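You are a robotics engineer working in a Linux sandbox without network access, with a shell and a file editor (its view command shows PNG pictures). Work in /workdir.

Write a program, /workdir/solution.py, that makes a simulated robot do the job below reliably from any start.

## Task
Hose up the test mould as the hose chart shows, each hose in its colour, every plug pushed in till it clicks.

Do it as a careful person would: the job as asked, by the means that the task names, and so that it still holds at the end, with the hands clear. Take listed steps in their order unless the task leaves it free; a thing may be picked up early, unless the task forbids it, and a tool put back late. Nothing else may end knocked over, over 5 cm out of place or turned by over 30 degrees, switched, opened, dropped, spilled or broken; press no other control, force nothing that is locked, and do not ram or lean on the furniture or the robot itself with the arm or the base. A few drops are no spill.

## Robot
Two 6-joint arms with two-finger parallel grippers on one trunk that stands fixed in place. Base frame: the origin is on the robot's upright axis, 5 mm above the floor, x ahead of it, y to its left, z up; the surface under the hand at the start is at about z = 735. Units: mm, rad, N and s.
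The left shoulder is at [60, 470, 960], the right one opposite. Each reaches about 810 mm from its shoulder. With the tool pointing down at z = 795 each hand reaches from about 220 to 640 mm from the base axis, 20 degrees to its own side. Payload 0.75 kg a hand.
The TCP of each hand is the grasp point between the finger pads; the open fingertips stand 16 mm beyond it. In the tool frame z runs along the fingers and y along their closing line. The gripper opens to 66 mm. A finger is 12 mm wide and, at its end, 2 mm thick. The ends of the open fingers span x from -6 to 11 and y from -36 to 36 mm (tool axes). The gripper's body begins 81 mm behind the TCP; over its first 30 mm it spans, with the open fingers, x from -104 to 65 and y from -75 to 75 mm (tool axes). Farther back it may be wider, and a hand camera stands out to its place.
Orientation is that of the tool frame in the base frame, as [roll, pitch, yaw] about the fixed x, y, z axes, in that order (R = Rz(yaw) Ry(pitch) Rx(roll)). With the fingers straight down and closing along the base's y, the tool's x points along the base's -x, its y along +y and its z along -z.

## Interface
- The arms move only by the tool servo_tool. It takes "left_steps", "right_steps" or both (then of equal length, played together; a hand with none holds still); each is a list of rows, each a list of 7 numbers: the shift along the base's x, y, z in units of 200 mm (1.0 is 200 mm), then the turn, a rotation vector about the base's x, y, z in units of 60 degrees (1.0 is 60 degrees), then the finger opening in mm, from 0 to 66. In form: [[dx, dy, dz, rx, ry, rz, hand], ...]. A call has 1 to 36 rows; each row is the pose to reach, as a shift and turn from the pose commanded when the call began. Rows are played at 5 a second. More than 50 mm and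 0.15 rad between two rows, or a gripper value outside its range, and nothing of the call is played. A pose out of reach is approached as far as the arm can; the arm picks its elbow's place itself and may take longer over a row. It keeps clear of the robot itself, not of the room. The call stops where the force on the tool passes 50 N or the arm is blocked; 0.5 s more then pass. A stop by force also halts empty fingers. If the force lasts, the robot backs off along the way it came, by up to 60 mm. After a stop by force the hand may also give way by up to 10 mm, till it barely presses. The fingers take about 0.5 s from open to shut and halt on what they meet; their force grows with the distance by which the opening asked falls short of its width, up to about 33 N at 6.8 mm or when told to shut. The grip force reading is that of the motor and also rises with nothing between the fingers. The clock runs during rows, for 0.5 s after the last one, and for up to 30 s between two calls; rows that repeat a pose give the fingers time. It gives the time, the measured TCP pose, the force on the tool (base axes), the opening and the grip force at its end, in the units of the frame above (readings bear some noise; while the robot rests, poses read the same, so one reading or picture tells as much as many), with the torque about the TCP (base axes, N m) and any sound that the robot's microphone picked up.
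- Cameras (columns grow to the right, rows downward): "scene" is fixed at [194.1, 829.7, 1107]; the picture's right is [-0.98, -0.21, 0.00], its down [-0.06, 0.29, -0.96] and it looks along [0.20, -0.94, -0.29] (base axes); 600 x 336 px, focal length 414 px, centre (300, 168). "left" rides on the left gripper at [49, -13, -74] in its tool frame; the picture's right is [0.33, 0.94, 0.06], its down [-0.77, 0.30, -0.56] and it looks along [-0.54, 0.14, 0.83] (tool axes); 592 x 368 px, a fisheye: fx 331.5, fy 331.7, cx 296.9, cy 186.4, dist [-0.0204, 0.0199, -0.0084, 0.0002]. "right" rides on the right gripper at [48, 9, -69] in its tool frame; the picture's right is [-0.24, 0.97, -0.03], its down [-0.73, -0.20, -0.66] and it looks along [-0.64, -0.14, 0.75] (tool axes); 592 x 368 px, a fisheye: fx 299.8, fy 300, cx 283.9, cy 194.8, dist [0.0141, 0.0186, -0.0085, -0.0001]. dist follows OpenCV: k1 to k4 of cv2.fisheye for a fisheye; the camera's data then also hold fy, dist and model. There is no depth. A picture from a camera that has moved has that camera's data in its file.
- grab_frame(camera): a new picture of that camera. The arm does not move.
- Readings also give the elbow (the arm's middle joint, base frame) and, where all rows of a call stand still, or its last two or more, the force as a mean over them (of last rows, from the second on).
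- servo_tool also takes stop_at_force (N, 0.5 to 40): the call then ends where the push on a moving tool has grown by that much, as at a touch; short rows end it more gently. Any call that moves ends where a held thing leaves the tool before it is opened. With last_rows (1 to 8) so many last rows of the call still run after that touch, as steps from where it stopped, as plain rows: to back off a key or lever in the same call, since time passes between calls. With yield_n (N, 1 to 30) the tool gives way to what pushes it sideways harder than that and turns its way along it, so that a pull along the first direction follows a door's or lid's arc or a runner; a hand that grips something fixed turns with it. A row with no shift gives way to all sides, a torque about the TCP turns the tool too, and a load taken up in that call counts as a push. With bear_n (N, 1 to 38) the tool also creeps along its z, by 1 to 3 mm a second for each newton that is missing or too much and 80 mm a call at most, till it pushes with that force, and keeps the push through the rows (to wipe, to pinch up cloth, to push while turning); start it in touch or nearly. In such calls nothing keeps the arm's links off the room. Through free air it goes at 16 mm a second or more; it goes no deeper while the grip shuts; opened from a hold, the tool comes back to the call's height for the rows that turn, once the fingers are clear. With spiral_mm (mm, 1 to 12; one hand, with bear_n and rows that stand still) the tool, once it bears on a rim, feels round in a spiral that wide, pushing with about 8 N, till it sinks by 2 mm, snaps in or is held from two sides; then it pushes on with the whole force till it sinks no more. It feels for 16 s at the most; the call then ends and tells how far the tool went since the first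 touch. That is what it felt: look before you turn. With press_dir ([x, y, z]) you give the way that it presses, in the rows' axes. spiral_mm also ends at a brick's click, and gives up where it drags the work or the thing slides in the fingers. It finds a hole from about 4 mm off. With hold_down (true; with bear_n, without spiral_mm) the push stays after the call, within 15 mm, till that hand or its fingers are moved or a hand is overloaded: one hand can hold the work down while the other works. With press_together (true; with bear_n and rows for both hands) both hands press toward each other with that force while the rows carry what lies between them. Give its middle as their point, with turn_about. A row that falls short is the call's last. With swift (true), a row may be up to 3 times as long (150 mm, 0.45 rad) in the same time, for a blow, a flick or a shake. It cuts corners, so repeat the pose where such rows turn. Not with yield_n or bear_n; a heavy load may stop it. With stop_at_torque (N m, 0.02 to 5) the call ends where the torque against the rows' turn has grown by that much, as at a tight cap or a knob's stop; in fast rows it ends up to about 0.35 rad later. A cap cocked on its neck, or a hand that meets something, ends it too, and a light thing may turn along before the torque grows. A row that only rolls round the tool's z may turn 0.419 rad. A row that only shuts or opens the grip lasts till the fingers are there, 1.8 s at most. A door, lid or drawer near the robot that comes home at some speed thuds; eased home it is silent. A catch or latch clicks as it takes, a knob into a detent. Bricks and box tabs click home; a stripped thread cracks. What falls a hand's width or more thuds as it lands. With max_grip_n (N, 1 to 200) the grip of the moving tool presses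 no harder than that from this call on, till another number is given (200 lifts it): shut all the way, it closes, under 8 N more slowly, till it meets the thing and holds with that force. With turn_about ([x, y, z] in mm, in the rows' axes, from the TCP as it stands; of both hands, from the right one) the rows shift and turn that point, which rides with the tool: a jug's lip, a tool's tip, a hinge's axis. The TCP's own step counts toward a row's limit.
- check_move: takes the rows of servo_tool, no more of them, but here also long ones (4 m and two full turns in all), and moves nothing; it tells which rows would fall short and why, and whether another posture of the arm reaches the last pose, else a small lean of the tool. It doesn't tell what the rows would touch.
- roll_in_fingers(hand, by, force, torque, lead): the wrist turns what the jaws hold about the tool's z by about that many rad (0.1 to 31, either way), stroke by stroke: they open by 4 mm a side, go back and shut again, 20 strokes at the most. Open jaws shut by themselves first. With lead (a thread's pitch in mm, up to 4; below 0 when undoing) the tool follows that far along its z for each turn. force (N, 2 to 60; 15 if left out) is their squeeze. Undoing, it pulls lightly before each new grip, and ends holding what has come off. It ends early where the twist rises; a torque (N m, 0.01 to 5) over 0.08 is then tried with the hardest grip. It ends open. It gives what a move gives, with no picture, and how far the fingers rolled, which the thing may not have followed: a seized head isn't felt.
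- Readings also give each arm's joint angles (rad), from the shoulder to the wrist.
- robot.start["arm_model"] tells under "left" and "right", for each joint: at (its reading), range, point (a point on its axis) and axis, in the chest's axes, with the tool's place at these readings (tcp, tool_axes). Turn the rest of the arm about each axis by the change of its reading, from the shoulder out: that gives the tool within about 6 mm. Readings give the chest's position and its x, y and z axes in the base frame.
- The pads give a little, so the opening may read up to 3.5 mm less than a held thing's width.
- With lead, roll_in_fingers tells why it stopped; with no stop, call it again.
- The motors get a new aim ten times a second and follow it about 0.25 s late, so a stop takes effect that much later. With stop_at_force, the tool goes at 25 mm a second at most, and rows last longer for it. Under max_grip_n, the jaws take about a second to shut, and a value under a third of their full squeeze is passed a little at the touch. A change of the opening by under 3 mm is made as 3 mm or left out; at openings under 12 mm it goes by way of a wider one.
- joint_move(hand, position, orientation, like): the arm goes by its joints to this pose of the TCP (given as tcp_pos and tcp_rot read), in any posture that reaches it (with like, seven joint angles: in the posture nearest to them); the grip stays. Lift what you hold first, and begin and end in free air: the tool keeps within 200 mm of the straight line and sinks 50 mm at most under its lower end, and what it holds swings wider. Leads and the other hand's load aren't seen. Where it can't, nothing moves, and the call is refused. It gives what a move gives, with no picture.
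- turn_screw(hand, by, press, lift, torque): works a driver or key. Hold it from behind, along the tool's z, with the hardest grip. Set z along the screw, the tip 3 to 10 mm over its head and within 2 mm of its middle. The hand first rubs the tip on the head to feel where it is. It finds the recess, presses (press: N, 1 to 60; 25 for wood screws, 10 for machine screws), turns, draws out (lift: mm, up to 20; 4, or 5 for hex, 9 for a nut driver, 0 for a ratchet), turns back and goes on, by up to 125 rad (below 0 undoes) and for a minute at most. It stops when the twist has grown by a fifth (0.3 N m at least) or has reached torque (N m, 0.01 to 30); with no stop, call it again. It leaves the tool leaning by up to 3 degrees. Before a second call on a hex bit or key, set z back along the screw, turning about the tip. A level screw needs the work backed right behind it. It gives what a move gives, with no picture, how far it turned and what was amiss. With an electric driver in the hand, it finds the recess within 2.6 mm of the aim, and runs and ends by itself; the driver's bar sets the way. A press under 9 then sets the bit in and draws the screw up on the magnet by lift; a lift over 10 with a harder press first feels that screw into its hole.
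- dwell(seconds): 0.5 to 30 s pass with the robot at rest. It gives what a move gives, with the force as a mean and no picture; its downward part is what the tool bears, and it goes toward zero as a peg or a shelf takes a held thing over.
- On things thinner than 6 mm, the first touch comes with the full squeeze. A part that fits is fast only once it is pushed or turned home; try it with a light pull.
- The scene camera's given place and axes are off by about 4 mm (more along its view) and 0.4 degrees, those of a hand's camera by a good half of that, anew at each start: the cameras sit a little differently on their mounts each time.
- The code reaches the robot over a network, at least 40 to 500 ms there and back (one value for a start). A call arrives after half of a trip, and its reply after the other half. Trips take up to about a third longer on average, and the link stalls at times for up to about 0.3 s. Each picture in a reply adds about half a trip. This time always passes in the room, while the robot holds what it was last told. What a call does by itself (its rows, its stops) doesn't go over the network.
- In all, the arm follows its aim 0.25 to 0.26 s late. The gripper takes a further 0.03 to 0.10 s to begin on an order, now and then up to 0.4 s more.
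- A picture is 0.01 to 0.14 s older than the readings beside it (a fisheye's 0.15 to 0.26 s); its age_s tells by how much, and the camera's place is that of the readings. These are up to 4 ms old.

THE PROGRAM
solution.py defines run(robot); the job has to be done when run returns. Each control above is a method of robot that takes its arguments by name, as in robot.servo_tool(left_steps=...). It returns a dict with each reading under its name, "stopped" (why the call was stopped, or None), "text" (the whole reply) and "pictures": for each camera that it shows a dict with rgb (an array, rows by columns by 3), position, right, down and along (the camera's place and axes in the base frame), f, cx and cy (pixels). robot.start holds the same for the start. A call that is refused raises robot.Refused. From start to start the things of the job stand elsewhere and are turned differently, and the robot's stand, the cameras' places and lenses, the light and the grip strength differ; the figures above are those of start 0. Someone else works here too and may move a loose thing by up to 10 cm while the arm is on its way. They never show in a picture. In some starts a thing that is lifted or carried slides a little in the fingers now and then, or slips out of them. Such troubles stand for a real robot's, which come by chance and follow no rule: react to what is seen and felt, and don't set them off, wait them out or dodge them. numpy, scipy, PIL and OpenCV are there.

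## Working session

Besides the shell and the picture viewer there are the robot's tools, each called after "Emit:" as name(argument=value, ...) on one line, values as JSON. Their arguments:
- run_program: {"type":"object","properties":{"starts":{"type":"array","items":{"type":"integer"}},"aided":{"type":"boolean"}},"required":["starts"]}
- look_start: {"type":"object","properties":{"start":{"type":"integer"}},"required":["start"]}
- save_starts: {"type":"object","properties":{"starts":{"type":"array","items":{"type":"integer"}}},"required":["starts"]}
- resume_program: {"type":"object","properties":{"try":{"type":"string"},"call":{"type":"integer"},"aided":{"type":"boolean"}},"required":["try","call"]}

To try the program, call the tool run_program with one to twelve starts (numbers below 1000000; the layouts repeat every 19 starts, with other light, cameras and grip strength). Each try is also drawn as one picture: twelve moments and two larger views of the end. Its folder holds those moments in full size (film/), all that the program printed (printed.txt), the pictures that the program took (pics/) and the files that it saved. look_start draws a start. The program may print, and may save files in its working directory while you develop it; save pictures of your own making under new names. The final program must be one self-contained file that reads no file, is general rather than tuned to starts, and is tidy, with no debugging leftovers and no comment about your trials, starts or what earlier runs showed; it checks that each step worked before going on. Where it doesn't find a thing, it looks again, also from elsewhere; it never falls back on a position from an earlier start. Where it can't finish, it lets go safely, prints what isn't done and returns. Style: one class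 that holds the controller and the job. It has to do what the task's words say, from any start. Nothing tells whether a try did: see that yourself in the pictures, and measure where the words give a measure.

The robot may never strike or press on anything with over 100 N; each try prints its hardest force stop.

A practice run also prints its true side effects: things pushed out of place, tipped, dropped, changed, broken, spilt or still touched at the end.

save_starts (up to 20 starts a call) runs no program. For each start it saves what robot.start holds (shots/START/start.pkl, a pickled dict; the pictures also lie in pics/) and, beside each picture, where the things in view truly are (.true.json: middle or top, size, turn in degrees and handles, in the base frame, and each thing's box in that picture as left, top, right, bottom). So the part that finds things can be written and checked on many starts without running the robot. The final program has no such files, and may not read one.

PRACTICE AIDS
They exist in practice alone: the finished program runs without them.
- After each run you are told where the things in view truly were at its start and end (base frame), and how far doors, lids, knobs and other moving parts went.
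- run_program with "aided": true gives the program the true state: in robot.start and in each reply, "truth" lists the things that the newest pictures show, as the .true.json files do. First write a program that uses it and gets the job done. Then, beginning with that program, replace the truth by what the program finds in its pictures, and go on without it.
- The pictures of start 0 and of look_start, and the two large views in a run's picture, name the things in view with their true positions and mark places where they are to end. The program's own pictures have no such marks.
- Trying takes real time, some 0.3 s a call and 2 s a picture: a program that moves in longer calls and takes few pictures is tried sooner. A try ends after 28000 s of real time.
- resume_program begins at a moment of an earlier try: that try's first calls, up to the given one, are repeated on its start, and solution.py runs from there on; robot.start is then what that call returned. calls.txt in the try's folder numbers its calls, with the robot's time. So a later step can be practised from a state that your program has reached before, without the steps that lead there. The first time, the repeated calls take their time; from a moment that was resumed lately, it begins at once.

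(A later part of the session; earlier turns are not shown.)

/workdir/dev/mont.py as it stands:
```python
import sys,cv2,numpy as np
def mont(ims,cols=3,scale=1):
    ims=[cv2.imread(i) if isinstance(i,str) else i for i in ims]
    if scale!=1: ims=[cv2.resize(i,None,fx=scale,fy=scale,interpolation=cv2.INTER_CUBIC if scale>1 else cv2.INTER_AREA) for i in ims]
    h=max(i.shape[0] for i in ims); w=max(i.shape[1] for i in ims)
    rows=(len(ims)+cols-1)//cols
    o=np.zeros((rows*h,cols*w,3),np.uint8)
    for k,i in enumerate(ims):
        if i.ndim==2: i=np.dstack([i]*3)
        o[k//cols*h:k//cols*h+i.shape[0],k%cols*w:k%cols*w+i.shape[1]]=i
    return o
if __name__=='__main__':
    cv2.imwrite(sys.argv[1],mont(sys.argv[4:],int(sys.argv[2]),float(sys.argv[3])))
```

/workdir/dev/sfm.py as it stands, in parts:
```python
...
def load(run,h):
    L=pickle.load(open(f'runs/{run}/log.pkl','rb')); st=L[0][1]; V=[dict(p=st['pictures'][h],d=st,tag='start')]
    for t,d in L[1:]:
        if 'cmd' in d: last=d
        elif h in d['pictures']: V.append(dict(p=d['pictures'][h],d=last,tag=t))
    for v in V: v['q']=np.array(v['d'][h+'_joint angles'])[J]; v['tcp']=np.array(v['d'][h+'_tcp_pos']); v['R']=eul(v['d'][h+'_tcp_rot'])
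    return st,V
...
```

```bash
cd /workdir; mkdir -p src
cat > src/00_head.py <<'E'
"""Hose up the test mould: A-1 and B-3 in blue, 2-5 in yellow, 4-C and 6-D in red."""
import itertools

import cv2
import numpy as np
from scipy import ndimage
from scipy.optimize import least_squares
from scipy.spatial import cKDTree
from scipy.spatial.transform import Rotation

HANDS = ("left", "right")
SIDE = {"left": 1, "right": -1}
JOINTS = [0, 1, 3, 4, 5, 6]                              # the readings that are real joints
JOINT_PLAY = np.array([3.5, 13, 10, 2, 2, 4]) / 1000     # rad by which friction lets a joint trail
UP = np.array([0.0, 0.0, 1.0])


def unit(v):
    return v / np.maximum(np.linalg.norm(v, axis=-1, keepdims=True), 1e-9)


def turn(rotvec):
    """Rotation matrices of rotation vectors."""
    rotvec = np.asarray(rotvec, float)
    return Rotation.from_rotvec(rotvec.reshape(-1, 3)).as_matrix().reshape(rotvec.shape + (3,))


def rotvec(matrix):
    return Rotation.from_matrix(matrix).as_rotvec()


def apply(matrix, v):
    return np.einsum("...ij,...j->...i", matrix, v)


def wrap(angle):
    return (angle + np.pi) % (2 * np.pi) - np.pi


def level(heading):
    """The level unit vector of a heading."""
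    return np.stack([np.cos(heading), np.sin(heading), np.zeros_like(heading)], -1)


def tool_axes(heading, pitch, roll=0.0):
    """Fingers down, then leant forward by pitch, rolled about the heading and turned to it."""
    x, y, z = np.eye(3)
    return (turn(np.multiply.outer(heading, z)) @ turn(np.multiply.outer(roll, x))
            @ turn(np.multiply.outer(pitch, -y)) @ np.diag([-1.0, 1.0, -1.0]))


class HoseJob:
    """Controller and job. Poses are true poses in the base frame unless called 'read'."""

    def __init__(self, robot):
        self.robot = robot
        self.reply = robot.start
        self.chain = {h: self.read_chain(h) for h in HANDS}
        self.mount = {h: self.read_mount(h) for h in HANDS}
        self.errors = {h: np.zeros(12) for h in HANDS}   # joint offsets, camera shift, camera turn
        self.play = {h: JOINT_PLAY.copy() for h in HANDS}
        self.slack = {h: np.zeros(6) for h in HANDS}     # how far each joint trails its command
        self.opening = {h: 66.0 for h in HANDS}

E
cat > src/10_kin.py <<'E'
    # ---------------------------------------------------------------- kinematics

    def read_chain(self, hand):
        """The arm's axes, points and tool pose with all joints at zero."""
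        model = self.robot.start["arm_model"][hand]
        chest = np.array(self.robot.start["chest position"])
        axes = unit(np.array(model["axis"])[JOINTS])
        points = np.vstack([np.array(model["point"])[JOINTS], model["tcp"]]) + chest
        tool = turn(rotvec(np.array(model["tool_axes"]).T))
        for j, angle in enumerate(np.array(model["at"])[JOINTS]):
            back = turn(-angle * axes[j])
            axes[j:] = axes[j:] @ back.T
            points[j:] = points[j] + (points[j:] - points[j]) @ back.T
            tool = back @ tool
        return dict(axes=axes, points=points, tool=tool, range=np.array(model["range"])[JOINTS])

    def read_mount(self, hand):
        """The camera's stated place and axes in the tool frame."""
        pos, axes = self.forward(hand, np.array(self.robot.start["arm_model"][hand]["at"])[JOINTS])
        picture = self.robot.start["pictures"][hand]
        return axes.T @ (picture["position"] - pos), axes.T @ self.stated_axes(picture)

    @staticmethod
    def stated_axes(picture):
        return turn(rotvec(np.column_stack([picture["right"], picture["down"], picture["along"]])))

    def forward(self, hand, q):
        """Tool position and axes for joint angles (any number of leading dimensions)."""
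        chain = self.chain[hand]
        pos, axes = chain["points"][6], chain["tool"]
        for j in range(5, -1, -1):
            step = turn(q[..., j, None] * chain["axes"][j])
            pos = chain["points"][j] + apply(step, pos - chain["points"][j])
            axes = step @ axes
        return pos, axes

    def inverse(self, hand, pos, axes):
        """Joint angles, elbow up and wrist bent down; the elbow is straight where out of reach."""
        chain = self.chain[hand]
        a, p = chain["axes"], chain["points"]
        ahead = unit(np.cross(a[1], UP))
        upper, fore = (complex(v @ UP, v @ ahead) for v in (p[2] - p[1], p[4] - p[2]))
        reach = pos - apply(axes, chain["tool"].T @ (p[6] - p[4])) - p[1]
        q0 = np.arctan2(reach @ np.cross(a[0], ahead), reach @ ahead)
        span = reach[..., 2] + 1j * np.hypot(reach[..., 0], reach[..., 1])
        cos_bend = (abs(span) ** 2 - abs(upper) ** 2 - abs(fore) ** 2) / (2 * abs(upper * fore))
        q2 = np.arccos(np.clip(cos_bend, -1, 1)) - np.angle(fore / upper)
        q1 = np.angle(span / (upper + fore * np.exp(1j * q2)))
        arm = turn(np.multiply.outer(q0, a[0])) @ turn(np.multiply.outer(q1 + q2, a[1]))
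        basis = np.column_stack([np.cross(a[4], a[3]), a[4], a[3]])
        m = basis.T @ np.swapaxes(arm, -1, -2) @ axes @ chain["tool"].T @ basis
        q3 = np.arctan2(m[..., 1, 2], m[..., 0, 2])
        q4 = np.arctan2(np.hypot(m[..., 0, 2], m[..., 1, 2]), m[..., 2, 2])
        q5 = np.arctan2(m[..., 2, 1], -m[..., 2, 0]) * np.sign(a[5] @ a[3])
        return np.stack([q0, q1, q2, q3, q4, q5], -1)

    def room(self, hand, pos, axes):
        """Rad left to the nearest joint limit, the straight elbow or the straight wrist."""
        q = self.inverse(hand, pos, axes) - self.errors[hand][:6]
        low, high = self.chain[hand]["range"].T.copy()
        low[2], low[4] = 0.3, 0.15
        return np.minimum(q - low, high - q - 0.03).min(-1)

    def read_joints(self, hand):
        axes = Rotation.from_euler("xyz", self.reply[hand + "_tcp_rot"]).as_matrix()
        return self.inverse(hand, np.array(self.reply[hand + "_tcp_pos"]), axes)

    def pose(self, hand):
        return self.forward(hand, self.read_joints(hand) + self.errors[hand][:6])

    def force(self, hand):
        return np.array(self.reply[hand + "_wrist_force"])

    def width(self, hand):
        return self.reply[hand + "_grip_width"]

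E
cat > src/20_motion.py <<'E'
    # ---------------------------------------------------------------- motion

    def send(self, hand, commands, opening=None, **options):
        """Play joint commands (read angles, one per row) and keep track of each joint's slack."""
        before = self.read_joints(hand)
        pos0, axes0 = self.forward(hand, before + self.slack[hand])
        pos, axes = self.forward(hand, commands)
        if opening is not None:
            self.opening[hand] = float(opening)
        rows = np.column_stack([(pos - pos0) / 200, rotvec(axes @ axes0.T) / np.radians(60),
                                np.full(len(pos), self.opening[hand])])
        self.reply = self.robot.servo_tool(**{hand + "_steps": rows.tolist()}, **options)
        whole = not self.reply["stopped"] and "out of reach" not in self.reply["text"]
        after = self.read_joints(hand)
        play = self.play[hand]
        self.slack[hand] = np.clip(commands[-1] - after, -play, play)
        return whole

    def follow(self, hand, pos, axes, opening=None, **options):
        """Go through true poses, one per row, leading each joint by its friction."""
        path = self.inverse(hand, pos, axes) - self.errors[hand][:6]
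        slack, last, commands = self.slack[hand], self.read_joints(hand), []
        for q in path:
            moves = np.abs(q - last) > 0.0015
            slack = np.where(moves, np.sign(q - last) * self.play[hand], slack)
            last = np.where(moves, q, last)
            commands.append(last + slack)
        before = self.read_joints(hand)
        whole = self.send(hand, np.array(commands), opening, **options)
        if whole:
            moved = (np.abs(self.read_joints(hand) - before) > 0.003) | (np.ptp(path, axis=0) > 0.02)
            self.slack[hand] = np.where(moved, slack, self.slack[hand])
        return whole

    def line(self, start, end, step=32.0):
        """Poses, a row apart, from just after start to end."""
        shift, swing = end[0] - start[0], rotvec(end[1] @ start[1].T)
        count = int(max(np.linalg.norm(shift) / step, np.linalg.norm(swing) / 0.1)) + 1
        part = np.arange(1, count + 1)[:, None] / count
        return start[0] + part * shift, turn(part * swing) @ start[1]

    def move(self, hand, *poses, step=32.0, opening=None, **options):
        """Go in straight lines through the poses; tells whether all rows were played."""
        corners = [self.pose(hand), *poses]
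        legs = [self.line(a, b, step) for a, b in zip(corners, corners[1:])]
        pos, axes = (np.concatenate(part) for part in zip(*legs))
        return all(self.follow(hand, pos[k:k + 36], axes[k:k + 36], opening, **options)
                   for k in range(0, len(pos), 36))

    def trim(self, hand, pos, axes, within=0.8, tries=5):
        """Work off what friction and sag have left between the tool and a pose."""
        for _ in range(tries):
            at, at_axes = self.pose(hand)
            self.note('trim', (at - pos).round(1), np.degrees(rotvec(at_axes @ axes.T)).round(1), (self.play[hand] * 1e3).round(1))  #D
            if np.linalg.norm(at - pos) < within and np.linalg.norm(rotvec(at_axes @ axes.T)) < 0.02:
                return True
            before, slack = self.read_joints(hand), self.slack[hand]
            wanted = self.inverse(hand, pos, axes) - self.errors[hand][:6] - before
            if not self.move(hand, (pos, axes)):
                return False
            short = (wanted - (self.read_joints(hand) - before)) * np.sign(wanted)
            reversed_ = (np.abs(wanted) > 0.0015) & (slack * np.sign(wanted) < -0.8 * self.play[hand])
            play = np.clip(self.play[hand] + 0.3 * short * reversed_, 0.4 * JOINT_PLAY, 1.8 * JOINT_PLAY)
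            self.slack[hand] *= play / self.play[hand]
            self.play[hand] = play
        return False

    def grip(self, hand, opening):
        self.send(hand, np.tile(self.read_joints(hand) + self.slack[hand], (2, 1)), opening)

E
cat > src/30_cam.py <<'E'
    # ---------------------------------------------------------------- cameras

    def look(self, hand):
        """A picture of the hand's camera, with the read joint angles at which it was taken."""
        view = dict(self.robot.grab_frame(camera=hand)["pictures"][hand], hand=hand)
        axes = self.stated_axes(view) @ self.mount[hand][1].T
        view["joints"] = self.inverse(hand, view["position"] - axes @ self.mount[hand][0], axes)
        return view

    def camera_at(self, hand, joints, errors=None):
        errors = self.errors[hand] if errors is None else errors
        pos, axes = self.forward(hand, joints + errors[:6])
        place, lean = self.mount[hand]
        return pos + apply(axes, place + errors[6:9]), axes @ turn(errors[9:]) @ lean

    def camera(self, view):
        return self.camera_at(view["hand"], view["joints"])

    @staticmethod
    def lens(view, angle):
        """Fisheye radius per radian off the axis."""
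        return np.polyval([*view["dist"][::-1], 1.0], angle ** 2)

    def project(self, view, points):
        """Pixels (column, row) of points."""
        place, axes = self.camera(view)
        local = (points - place) @ axes
        off = np.maximum(np.hypot(local[..., 0], local[..., 1]), 1e-9)
        angle = np.minimum(np.arctan2(off, local[..., 2]), 1.5)
        gain = (angle * self.lens(view, angle) / off)[..., None]
        return local[..., :2] * gain * [view["f"], view["fy"]] + [view["cx"] - 0.5, view["cy"] - 0.5]

    def local_rays(self, view, pixels):
        """Unit rays through pixels, in the camera's axes."""
        xy = (np.asarray(pixels) + 0.5 - [view["cx"], view["cy"]]) / [view["f"], view["fy"]]
        angle = radius = np.linalg.norm(xy, axis=-1, keepdims=True)
        for _ in range(6):
            angle = radius / self.lens(view, angle)
        return np.concatenate([unit(xy) * np.sin(angle), np.cos(angle)], -1)

    def on_plane(self, view, pixels, point, normal=UP):
        """Where the rays through pixels meet a plane."""
        place, axes = self.camera(view)
        rays = self.local_rays(view, pixels) @ axes.T
        return place + rays * (((point - place) @ normal) / (rays @ normal))[..., None]

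E
cat > dev/devtail.py <<'E'
    def note(self, *a):
        with open('log.txt', 'a') as f:
            print('[%d %.0f]' % (getattr(self.robot, 'n', 0), self.reply.get('time', 0)), *a, file=f)


import pickle as _pickle, time as _time
np.set_printoptions(precision=2, suppress=True, linewidth=200)


class Spy:
    def __init__(s, robot):
        s.r = robot; s.start = robot.start; s.Refused = robot.Refused; s.n = 0; s.truth = robot.start.get('truth')
        s.f = open('calls.pkl', 'wb'); _pickle.dump(('start', {}, robot.start), s.f)

    def __getattr__(s, name):
        def call(**kw):
            d = getattr(s.r, name)(**kw); s.n += 1
            if 'truth' in d: s.truth = d['truth']
            _pickle.dump((name, kw, d), s.f); s.f.flush()
            ex = [l for l in d['text'].split('\n') if not l.startswith(('left_', 'right_', 'time', 'chest', 'taken')) and 'allow a turn' not in l]
            if ex:
                with open('log.txt', 'a') as f: print('[%d]   >>' % s.n, ex, file=f)
            return d
        return call


def run(robot):
    job = HoseJob(Spy(robot))
    (experiment if 'experiment' in globals() else HoseJob.run)(job)
E
cat > dev/build.py <<'E'
import sys,glob,re
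mode=sys.argv[1] if len(sys.argv)>1 else 'dev'
src=''.join(open(f).read() for f in sorted(glob.glob('/workdir/src/*.py')))
dev=src+open('/workdir/dev/devtail.py').read()
open('/workdir/dev/sol.py','w').write(dev)
if mode=='final':
    out=''.join(l for l in src.splitlines(True) if not l.rstrip().endswith('#D')).rstrip()+'\n\n\ndef run(robot):\n    HoseJob(robot).run()\n'
elif mode=='dev':
    out=dev+(open(sys.argv[2]).read() if len(sys.argv)>2 else '')
if mode!='lib': open('/workdir/solution.py','w').write(out)
E
python3 dev/build.py lib; cat > dev/t0.py <<'E'
import sys,pickle; sys.path.insert(0,'dev')
from sol import *
L=pickle.load(open('runs/002_start0/log.pkl','rb'))
class R: start=pickle.load(open('shots/0/start.pkl','rb'))
j=HoseJob(R); j.errors['left']=np.r_[np.radians([0,-.4,.2,-3.1,2.4,3.3]),-1.7,-1.4,.3,0,.002,0]
print(j.chain)
V=[]
for t,d in L:
    if 'cmd' in d:
        j.reply=d; print(((j.read_joints('left')-np.array(d['left_joint angles'])[JOINTS])*1e3).round(1),j.forward('left',j.read_joints('left'))[0]-d['left_tcp_pos'],j.forward('right',j.read_joints('right'))[0]-d['right_tcp_pos'])
    elif 'left' in d['pictures']:
        R.grab_frame=lambda camera:d; V.append(j.look('left')); print('   cam',j.forward('left',V[-1]['joints'])[0]-j.reply['left_tcp_pos'])
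obs={'1':{0:(207,215),1:(211,192),2:(207,179),3:(200,206),4:(201,196),5:(386,216),6:(403,217),7:(376,251)},
'2':{5:(251,183),6:(265,178),7:(242,215),8:(312,159)},'B':{0:(297,240),1:(342,232),2:(394,231),5:(530,254),6:(546,254)},'A':{0:(351,250),5:(578,266)}}
for n,o in obs.items():
    r=least_squares(lambda X:np.concatenate([j.project(V[i],X)-uv for i,uv in o.items()]),[520,100,780]); print(n,r.x,r.fun.round())
E
python3 dev/t0.py
```

```text
{'left': {'axes': array([[ 0.,  0., -1.],
       [ 0.,  1., -0.],
       [ 0.,  1., -0.],
       [ 0., -0., -1.],
       [-0.,  1., -0.],
       [ 0., -0., -1.]]), 'points': array([[  60.2 ,  469.9 ,  912.  ],
       [  60.2 ,  469.9 ,  960.1 ],
       [ 119.78,  469.9 , 1260.09],
       [ 119.68,  469.91, 1460.03],
       [ 119.74,  469.93, 1560.06],
       [ 119.74,  469.94, 1664.78],
       [ 119.67,  469.92, 1759.81]]), 'tool': array([[ 1.,  0., -0.],
       [-0.,  1.,  0.],
       [ 0., -0.,  1.]]), 'range': array([[-3.05,  3.05],
       [-1.82,  1.22],
       [ 0.03,  3.11],
       [-3.05,  3.05],
       [-1.83,  2.2 ],
       [-3.05,  3.05]])}, 'right': {'axes': array([[ 0.,  0.,  1.],
       [-0.,  1., -0.],
       [-0.,  1., -0.],
       [-0., -0.,  1.],
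       [ 0.,  1., -0.],
       [ 0.,  0.,  1.]]), 'points': array([[  60.2 , -470.1 ,  912.1 ],
       [  60.2 , -470.1 ,  960.1 ],
       [ 119.67, -470.09, 1260.12],
       [ 119.68, -470.09, 1460.16],
       [ 119.73, -470.16, 1560.18],
       [ 119.73, -470.08, 1664.91],
       [ 119.66, -470.07, 1759.84]]), 'tool': array([[ 1., -0., -0.],
       [ 0.,  1.,  0.],
       [ 0., -0.,  1.]]), 'range': array([[-3.05,  3.05],
       [-1.82,  1.22],
       [ 0.03,  3.11],
       [-3.05,  3.05],
       [-1.83,  2.2 ],
       [-3.05,  3.05]])}}
[ 0.5 -2.   0.9 -1.5 -1.5  2.3] [ 0.04  0.03 -0.  ] [-0.   -0.09  0.  ]
   cam [ 0.38 -0.13 -0.63]
[ 0.  -1.   1.6 -0.2 -1.7  1.4] [ 0.04  0.03 -0.  ] [-0.   -0.08 -0.  ]
[-0.1  0.4  0.6 -0.5 -0.8 -0.1] [ 0.03  0.03 -0.  ] [-0.   -0.08 -0.  ]
   cam [0.21 0.08 0.04]
[-0.8 -0.1  1.6 -0.7 -0.6  0.5] [ 0.03  0.03 -0.  ] [-0.   -0.08 -0.  ]
   cam [ 0.31  0.13 -0.2 ]
[-0.1 -0.8  3.4 -0.6 -3.6  0. ] [ 0.03  0.03 -0.  ] [-0.   -0.08 -0.  ]
   cam [ 0.33 -0.34  0.15]
[-0.6  0.8 -0.4 -0.8  1.4  0.9] [0.05 0.04 0.01] [-0.   -0.08 -0.  ]
   cam [0.33 0.41 0.11]
[-0.2 -1.5 -0.   1.3 -0.7 -0.8] [0.05 0.04 0.01] [-0.   -0.08 -0.  ]
   cam [ 0.22 -0.01 -0.01]
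[-0.2  0.4  0.4  0.8  0.3  1. ] [0.09 0.03 0.04] [-0.   -0.08 -0.  ]
   cam [0.44 0.16 0.15]
[-0.7 -0.3  0.8 -0.  -0.7  0.6] [0.03 0.03 0.  ] [-0.   -0.08 -0.  ]
   cam [ 0.56  0.12 -0.3 ]
[ 0.1  1.1 -1.4  0.7  1.6  0.1] [0.03 0.03 0.  ] [-0.   -0.08 -0.  ]
   cam [0.44 0.11 0.22]
[-0.7  4.  -8.9  0.2  5.5  0.6] [ 0.03  0.03 -0.  ] [-0.   -0.08 -0.  ]
   cam [ 0.13 -0.01  0.13]
1 [504.42 119.19 788.6 ] [-0.  1. -1.  1.  0. -0. -1.  1. -1. -0. -0.  2.  2. -3.  2. -0.]
2 [505.89  63.44 787.78] [-5. -5. -6. -8. -6. -4. 23. 20.]
B [502.33 212.51 788.16] [ 1.  0.  0. -3. -0.  0. -1.  3.  0. -1.]
A [498.73 270.69 786.64] [-0.  1.  0. -0.]
```

```bash
cd /workdir
cat > dev/e1.py <<'E'

def plugs(j): return [(t['centre'],t['yaw']+90,t['tilt']) for t in j.robot.truth if t['name']=='blue hose plug']
def experiment(j):
    h='left'; j.errors['left']=np.r_[np.radians([0,-.4,.2,-3.1,2.4,3.3]),-1.7,-1.4,.3,0,.002,0]
    def st(tag):
        p,R=j.pose(h); j.note(tag,p.round(1),np.degrees(rotvec(R@tool_axes(np.radians(2),pit).T)).round(1),'F',j.force(h),'w',j.width(h))
    j.move('right',(np.array([280,-400,1000.]),tool_axes(0,0)))
    for c,hd,S in (([459,213,743.5],21,[502.3,212.5,788.2]),(None,0,[508.6,-1,788.5])):
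        pit=np.radians(35)
        if c is None:
            j.robot.grab_frame(camera='scene'); c,hd,_=min(plugs(j),key=lambda t:t[0][1]); c[2]=743.5
        hd=np.radians(hd); u=level(hd); R=tool_axes(hd,pit); g=np.array(c)-17.3*u+9*UP
        j.move(h,(g+60*UP,R),opening=34); j.trim(h,g+40*UP,R); j.look(h)
        j.move(h,(g,R),step=10); j.trim(h,g,R); st('down'); j.look(h)
        j.grip(h,0); st('grip'); j.look(h); j.note(plugs(j))
        hd=np.radians(2); u=level(hd); R2=tool_axes(hd,pit); t=np.array(S)-(17.3+22.5)*u+9*UP
        j.move(h,(g+45*UP-10*u,R),(t-12*u,R2),step=20); j.trim(h,t-12*u,R2); st('pre'); j.look(h); j.note(plugs(j))
        j.trim(h,t-3*u,R2); st('pre2'); j.look(h); j.note(plugs(j))
        j.reply=j.robot.servo_tool(left_steps=[[0,0,0,0,0,0,0]]*10,bear_n=30,spiral_mm=4,press_dir=u.tolist()); st('pushed'); j.look(h); j.note(plugs(j))
        j.grip(h,34); st('open'); j.look(h); j.note(plugs(j))
        p,R=j.pose(h); j.move(h,(p+60*UP-10*u,R)); j.look(h); j.note(plugs(j))
E
python3 dev/build.py dev dev/e1.py
```

```text
(no output)
```

Emit:
run_program(starts=[0], aided=true)

```text
start 0: the program ran to its end; ended at 63 s after 64 calls; force stops 2, the hardest at 53 N; side effects: none; picture: runs/004_start0/film.png
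truly, at the start (base frame, mm): blue water hose middle [262.0, 270.0, 740.0]; blue hose plug middle [372.0, 334.0, 744.0], turned -83.0 degrees; blue hose plug middle [383.0, 230.0, 744.0], turned -85.0 degrees; blue water hose middle [348.0, 134.0, 740.0]; blue hose plug middle [459.0, 213.0, 744.0], turned -69.0 degrees; blue hose plug middle [465.0, 67.0, 744.0], turned -104.0 degrees; yellow water hose middle [323.0, -63.0, 740.0]; yellow hose plug middle [430.0, 15.0, 744.0], turned -75.0 degrees; yellow hose plug middle [447.0, -120.0, 744.0], turned -88.0 degrees; red water hose middle [253.0, -252.0, 740.0]; red hose plug middle [299.0, -137.0, 744.0], turned -45.0 degrees; red hose plug middle [360.0, -189.0, 744.0], turned -36.0 degrees; red water hose middle [367.0, -412.0, 740.0]; red hose plug middle [458.0, -320.0, 744.0], turned -73.0 degrees; red hose plug middle [496.0, -429.0, 744.0], turned -70.0 degrees
truly, at the end (base frame, mm): blue water hose middle [262.0, 270.0, 740.0]; blue hose plug middle [372.0, 334.0, 744.0], turned -83.0 degrees; blue hose plug middle [383.0, 230.0, 744.0], turned -85.0 degrees; blue water hose middle [364.0, 164.0, 754.0]; blue hose plug middle [495.0, 204.0, 782.0], turned -88.0 degrees; blue hose plug middle [447.0, 55.0, 746.0], turned -126.0 degrees; yellow water hose middle [316.0, -52.0, 740.0]; yellow hose plug middle [400.0, 65.0, 744.0], turned -54.0 degrees; yellow hose plug middle [449.0, -108.0, 744.0], turned -86.0 degrees; red water hose middle [253.0, -252.0, 740.0]; red hose plug middle [299.0, -137.0, 744.0], turned -45.0 degrees; red hose plug middle [360.0, -189.0, 744.0], turned -36.0 degrees; red water hose middle [367.0, -412.0, 740.0]; red hose plug middle [458.0, -320.0, 744.0], turned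 -73.0 degrees; red hose plug middle [496.0, -429.0, 744.0], turned -70.0 degrees; hose chart middle [793.0, -28.0, 872.0], turned -88.0 degrees
```

```bash
cd /workdir; r=$(ls -d runs/* | tail -1); cat $r/log.txt; python3 dev/mont.py w/a.png 4 0.8 $(ls $r/pics/*left.png | grep -v 000_)
```

```text
[2 5] trim [-5.1  4.8 18.4] [ 0.6  0.4 -0.7] [ 3.5 13.  10.   2.   2.   4. ]
[3 6] trim [ 2.1 -1.1  0.6] [-0.1 -0.8 -0. ] [ 3.5 13.   9.4  2.   2.   4. ]
[4 6] trim [-1.2  0.1 -0.5] [-0.1  0.3  0.2] [ 3.5 12.8  9.1  0.8  2.   3.1]
[5 7] trim [-0.3 -0.1  0.3] [ 0.  -0.1  0.1] [ 3.5 12.8  9.1  0.8  2.   2.2]
[7 9] trim [-0.1 -1.5  4.8] [-0.3 -0.3 -0.4] [ 3.5 12.8  9.1  0.8  2.   2.2]
[8 10] trim [-0.2 -2.   4.6] [-0.1 -0.6  0.1] [ 3.5 12.8  9.1  2.2  0.8  2.2]
[9 11] trim [ 0.  -2.3  4.4] [-0.1 -0.6  0.2] [ 3.5 12.8  9.1  2.2  3.6  4.8]
[10 12] trim [ 0.6 -2.3  3.9] [ 0.1 -0.3 -0.1] [ 3.5 12.8  9.1  2.2  3.6  4.8]
[11 12] trim [ 0.9 -2.5  3.9] [ 0.1 -0.5 -0.5] [ 3.5 12.8  9.1  0.8  3.6  5.2]
[12 13] down [443.8 204.3 756.1] [-0.3 -0.6 18.3] F [-17.7   5.   40.8] w 31.5
[14 15] grip [444.2 203.3 756.4] [-0.4 -0.6 18.3] F [-14.9   4.9  37.7] w 17.7
[15 15] [([372.0, 334.0, 744.0], 7.0, 90), ([383.0, 230.0, 744.0], 5.0, 90), ([463.0, 203.0, 744.0], 19.0, 90), ([465.0, 67.0, 744.0], -14.0, 90)]
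[16 17] trim [ -2.6  13.5 -24.6] [1.2 2.9 1.2] [ 3.5 12.8  9.1  3.6  3.6  5.2]
[17 18] trim [ 1.3 -1.8  0.6] [-0.3 -0.1 -0.2] [ 3.6 12.8  7.8  3.6  3.6  5.3]
[18 18] trim [ 0.1  1.4 -0.7] [ 0.1 -0.2  0.3] [ 3.6 12.8  6.7  3.6  3.6  5.3]
[19 19] trim [ 0.  -0.5  0.3] [ 0.2  0.5 -0.1] [ 3.6 12.8  4.8  0.8  3.6  1.6]
[19 19] pre [450.6 210.2 797.5] [ 0.2  0.5 -0.1] F [ 0.   0.8 -3.2] w 17.4
[20 19] [([372.0, 334.0, 744.0], 7.0, 90), ([383.0, 230.0, 744.0], 5.0, 90), ([472.0, 203.0, 783.0], 1.0, 89), ([455.0, 79.0, 744.0], -24.0, 90)]
[20 19] trim [-8.9 -0.8  0.3] [ 0.2  0.5 -0.1] [ 3.6 12.8  4.8  0.8  3.6  1.6]
[21 20] trim [-1.4  0.1 -2. ] [-0.   0.1 -0.3] [ 3.9 12.2  4.8  0.8  3.6  1.6]
[22 21] trim [1.3 0.8 0.5] [ 0.5 -0.2  0.2] [ 3.9 13.1  4.8  0.9  0.8  1.6]
[23 22] trim [ 0.2 -1.1  0.8] [-0.3 -0.2 -0. ] [ 3.9 13.1  4.4  0.9  0.8  1.6]
[24 23] trim [-1.  -0.3 -0.9] [-0.2  0.3 -0.1] [ 3.9 13.1  4.4  0.9  2.6  1.6]
[25 24] pre2 [459.  211.8 795.7] [ 0.2  0.2 -0.3] F [-3.2  1.7  2.6] w 17.4
[26 24] [([372.0, 334.0, 744.0], 7.0, 90), ([383.0, 230.0, 744.0], 5.0, 90), ([480.0, 205.0, 782.0], 1.0, 89), ([455.0, 80.0, 744.0], -24.0, 90)]
[27]   >> ['the left tool went since the first touch: [12.6, -0.1, -0.9]', 'heard: snap', 'stopped in row 10 (left hand): it sank and bears again, or is held from two sides; the commanded pose is now the measured one']
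[27 29] pushed [474.7 210.9 795.8] [ 1.6  2.5 -0.3] F [-1.9 -1.5  3.7] w 17.4
[28 29] [([372.0, 334.0, 744.0], 7.0, 90), ([383.0, 230.0, 744.0], 5.0, 90), ([495.0, 204.0, 782.0], 2.0, 92), ([457.0, 77.0, 744.0], -28.0, 90)]
[29 30] open [475.1 210.8 796.2] [ 1.8  2.4 -0.4] F [-0.4 -0.3 -0.1] w 33.6
[30 30] [([372.0, 334.0, 744.0], 7.0, 90), ([383.0, 230.0, 744.0], 5.0, 90), ([495.0, 204.0, 782.0], 2.0, 92), ([457.0, 77.0, 744.0], -28.0, 90)]
[32 31] [([372.0, 334.0, 744.0], 7.0, 90), ([383.0, 230.0, 744.0], 5.0, 90), ([495.0, 204.0, 782.0], 2.0, 92), ([457.0, 77.0, 744.0], -28.0, 90)]
[34 34] trim [-2.7  2.1 16.6] [ 0.4  0.6 -0.1] [ 3.9 13.1  5.1  1.2  2.6  3.9]
[35 35] trim [-0.6 -0.6 -0.2] [-0.2  0.4  0. ] [ 3.9 13.1  5.1  3.6  2.6  7.2]
[36 36] trim [ 0.8 -1.3  1.3] [-0.5 -0.1  0.1] [ 3.9 13.1  5.1  3.6  2.6  7.2]
[37 36] trim [ 1.1 -0.6  1.1] [-0.1 -0.3 -0.1] [ 3.9 13.1  5.1  3.6  2.8  7.2]
[38 37] trim [ 0.   1.2 -0.1] [0.4 0.1 0.2] [ 3.9 13.1  5.6  3.6  2.8  7.2]
[41 40] trim [ 0.9 -1.3  6.4] [-0.7 -0.7  0.4] [ 3.9 13.1  5.6  0.8  1.5  4. ]
[42 41] trim [ 0.9 -1.2  6.1] [-0.3 -0.4 -0.1] [ 3.9 13.1  5.6  0.8  1.5  2.6]
[43 42] trim [ 1.3 -1.6  6.1] [-0.3 -0.4 -0.2] [ 3.9 13.1  5.6  2.   1.5  5.2]
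[44 42] trim [ 1.3 -1.6  5.9] [-0.2 -0.3 -0.3] [ 3.9 13.1  5.6  2.   1.5  5.2]
[45]   >> ['stops so far: 1, the hardest at 53 N', 'stopped in row 1 (left hand): the force on the tool passed its limit at 53 N (the readings are from after the stop); the commanded pose is now the measured one']
[45 44] down [442.2  83.2 758.8] [  0.   -0.7 -30.4] F [ 2.2 -2.6 -0.1] w 33.3
[47]   >> ['stops so far: 1, the hardest at 53 N']
[47 45] grip [442.1  83.1 758.8] [ -0.2  -0.5 -30.5] F [-2.7  2.   2.3] w 17.7
[48 45] [([372.0, 334.0, 744.0], 7.0, 90), ([383.0, 230.0, 744.0], 5.0, 90), ([495.0, 204.0, 782.0], 2.0, 92), ([454.0, 70.0, 744.0], -31.0, 90)]
[49]   >> ['stops so far: 1, the hardest at 53 N']
[49 48] trim [ 1.9 -1.1 -0.6] [ 1.4 -0.9 -0.2] [ 3.9 13.1  5.6  2.   1.5  5.2]
[50]   >> ['stops so far: 1, the hardest at 53 N']
[50 48] trim [ 0.8  0.1 -2.2] [ 0.  -0.3  0.1] [ 4.  14.9  6.   2.   0.8  5.2]
[51]   >> ['stops so far: 1, the hardest at 53 N']
[51 49] trim [-0.2 -0.3  0.9] [-0.3  0.   0.3] [ 4.  14.9  6.   2.   1.   7. ]
[52]   >> ['stops so far: 1, the hardest at 53 N']
[52 50] trim [-0.9  1.  -0.8] [ 0.2  0.3 -0.1] [ 4.  15.5  6.   2.   1.   7. ]
[53]   >> ['stops so far: 1, the hardest at 53 N']
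[53 51] trim [-0.   1.1 -0.2] [-0.   0.   0.2] [ 4.  15.5  7.6  2.   1.   5.7]
[54]   >> ['stops so far: 1, the hardest at 53 N']
[54 52] pre [458.   -3.  797.8] [ 0.  -0.2 -0. ] F [-5.6  8.8  2.3] w 17.7
[55 52] [([372.0, 334.0, 744.0], 7.0, 90), ([383.0, 230.0, 744.0], 5.0, 90), ([495.0, 204.0, 782.0], 2.0, 92), ([471.0, -10.0, 783.0], -1.0, 90)]
[55 52] trim [-7.8 -0.5  0.3] [ 0.  -0.2 -0. ] [ 4.  15.5  7.6  2.   1.   5.7]
[56]   >> ['stops so far: 1, the hardest at 53 N']
[56 53] trim [ 1.   1.2 -0.4] [-0.1  0.   0.2] [ 4.  15.5  7.6  2.   1.4  5.7]
[57]   >> ['stops so far: 1, the hardest at 53 N']
[57 54] trim [ 0.5 -0.5  0.3] [-0.1  0.2  0. ] [ 4.4 15.5  7.6  2.   1.4  5.7]
[57 54] pre2 [466.3  -3.  797.8] [-0.1  0.2  0. ] F [-5.   9.5  2.3] w 17.7
[58 54] [([372.0, 334.0, 744.0], 7.0, 90), ([383.0, 230.0, 744.0], 5.0, 90), ([495.0, 204.0, 782.0], 2.0, 92), ([479.0, -11.0, 783.0], -1.0, 90)]
[59]   >> ['the left tool went since the first touch: [0.5, -6.0, -6.2]', 'stops so far: 1, the hardest at 53 N']
[59 60] pushed [489.6 -18.7 787.1] [ 0.4  2.6 -3.1] F [-16.2   8.4   2. ] w 17.4
[60 60] [([372.0, 334.0, 744.0], 7.0, 90), ([383.0, 230.0, 744.0], 5.0, 90), ([495.0, 204.0, 782.0], 2.0, 92), ([501.0, -28.0, 771.0], -3.0, 87)]
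[61]   >> ['stops so far: 1, the hardest at 53 N']
[61 61] open [500.  -13.5 790.5] [ 0.   2.2 -2.5] F [-10.6   4.4  -0.1] w 33.3
[62 61] [([372.0, 334.0, 744.0], 7.0, 90), ([383.0, 230.0, 744.0], 5.0, 90), ([495.0, 204.0, 782.0], 2.0, 92), ([447.0, 55.0, 746.0], -36.0, 82)]
[63]   >> ['stops so far: 2, the hardest at 53 N', 'stopped in row 2 (left hand): the force on the tool passed its limit at 50 N (the readings are from after the stop); the commanded pose is now the measured one']
[64 62] [([372.0, 334.0, 744.0], 7.0, 90), ([383.0, 230.0, 744.0], 5.0, 90), ([495.0, 204.0, 782.0], 2.0, 92), ([447.0, 55.0, 746.0], -36.0, 82)]
```

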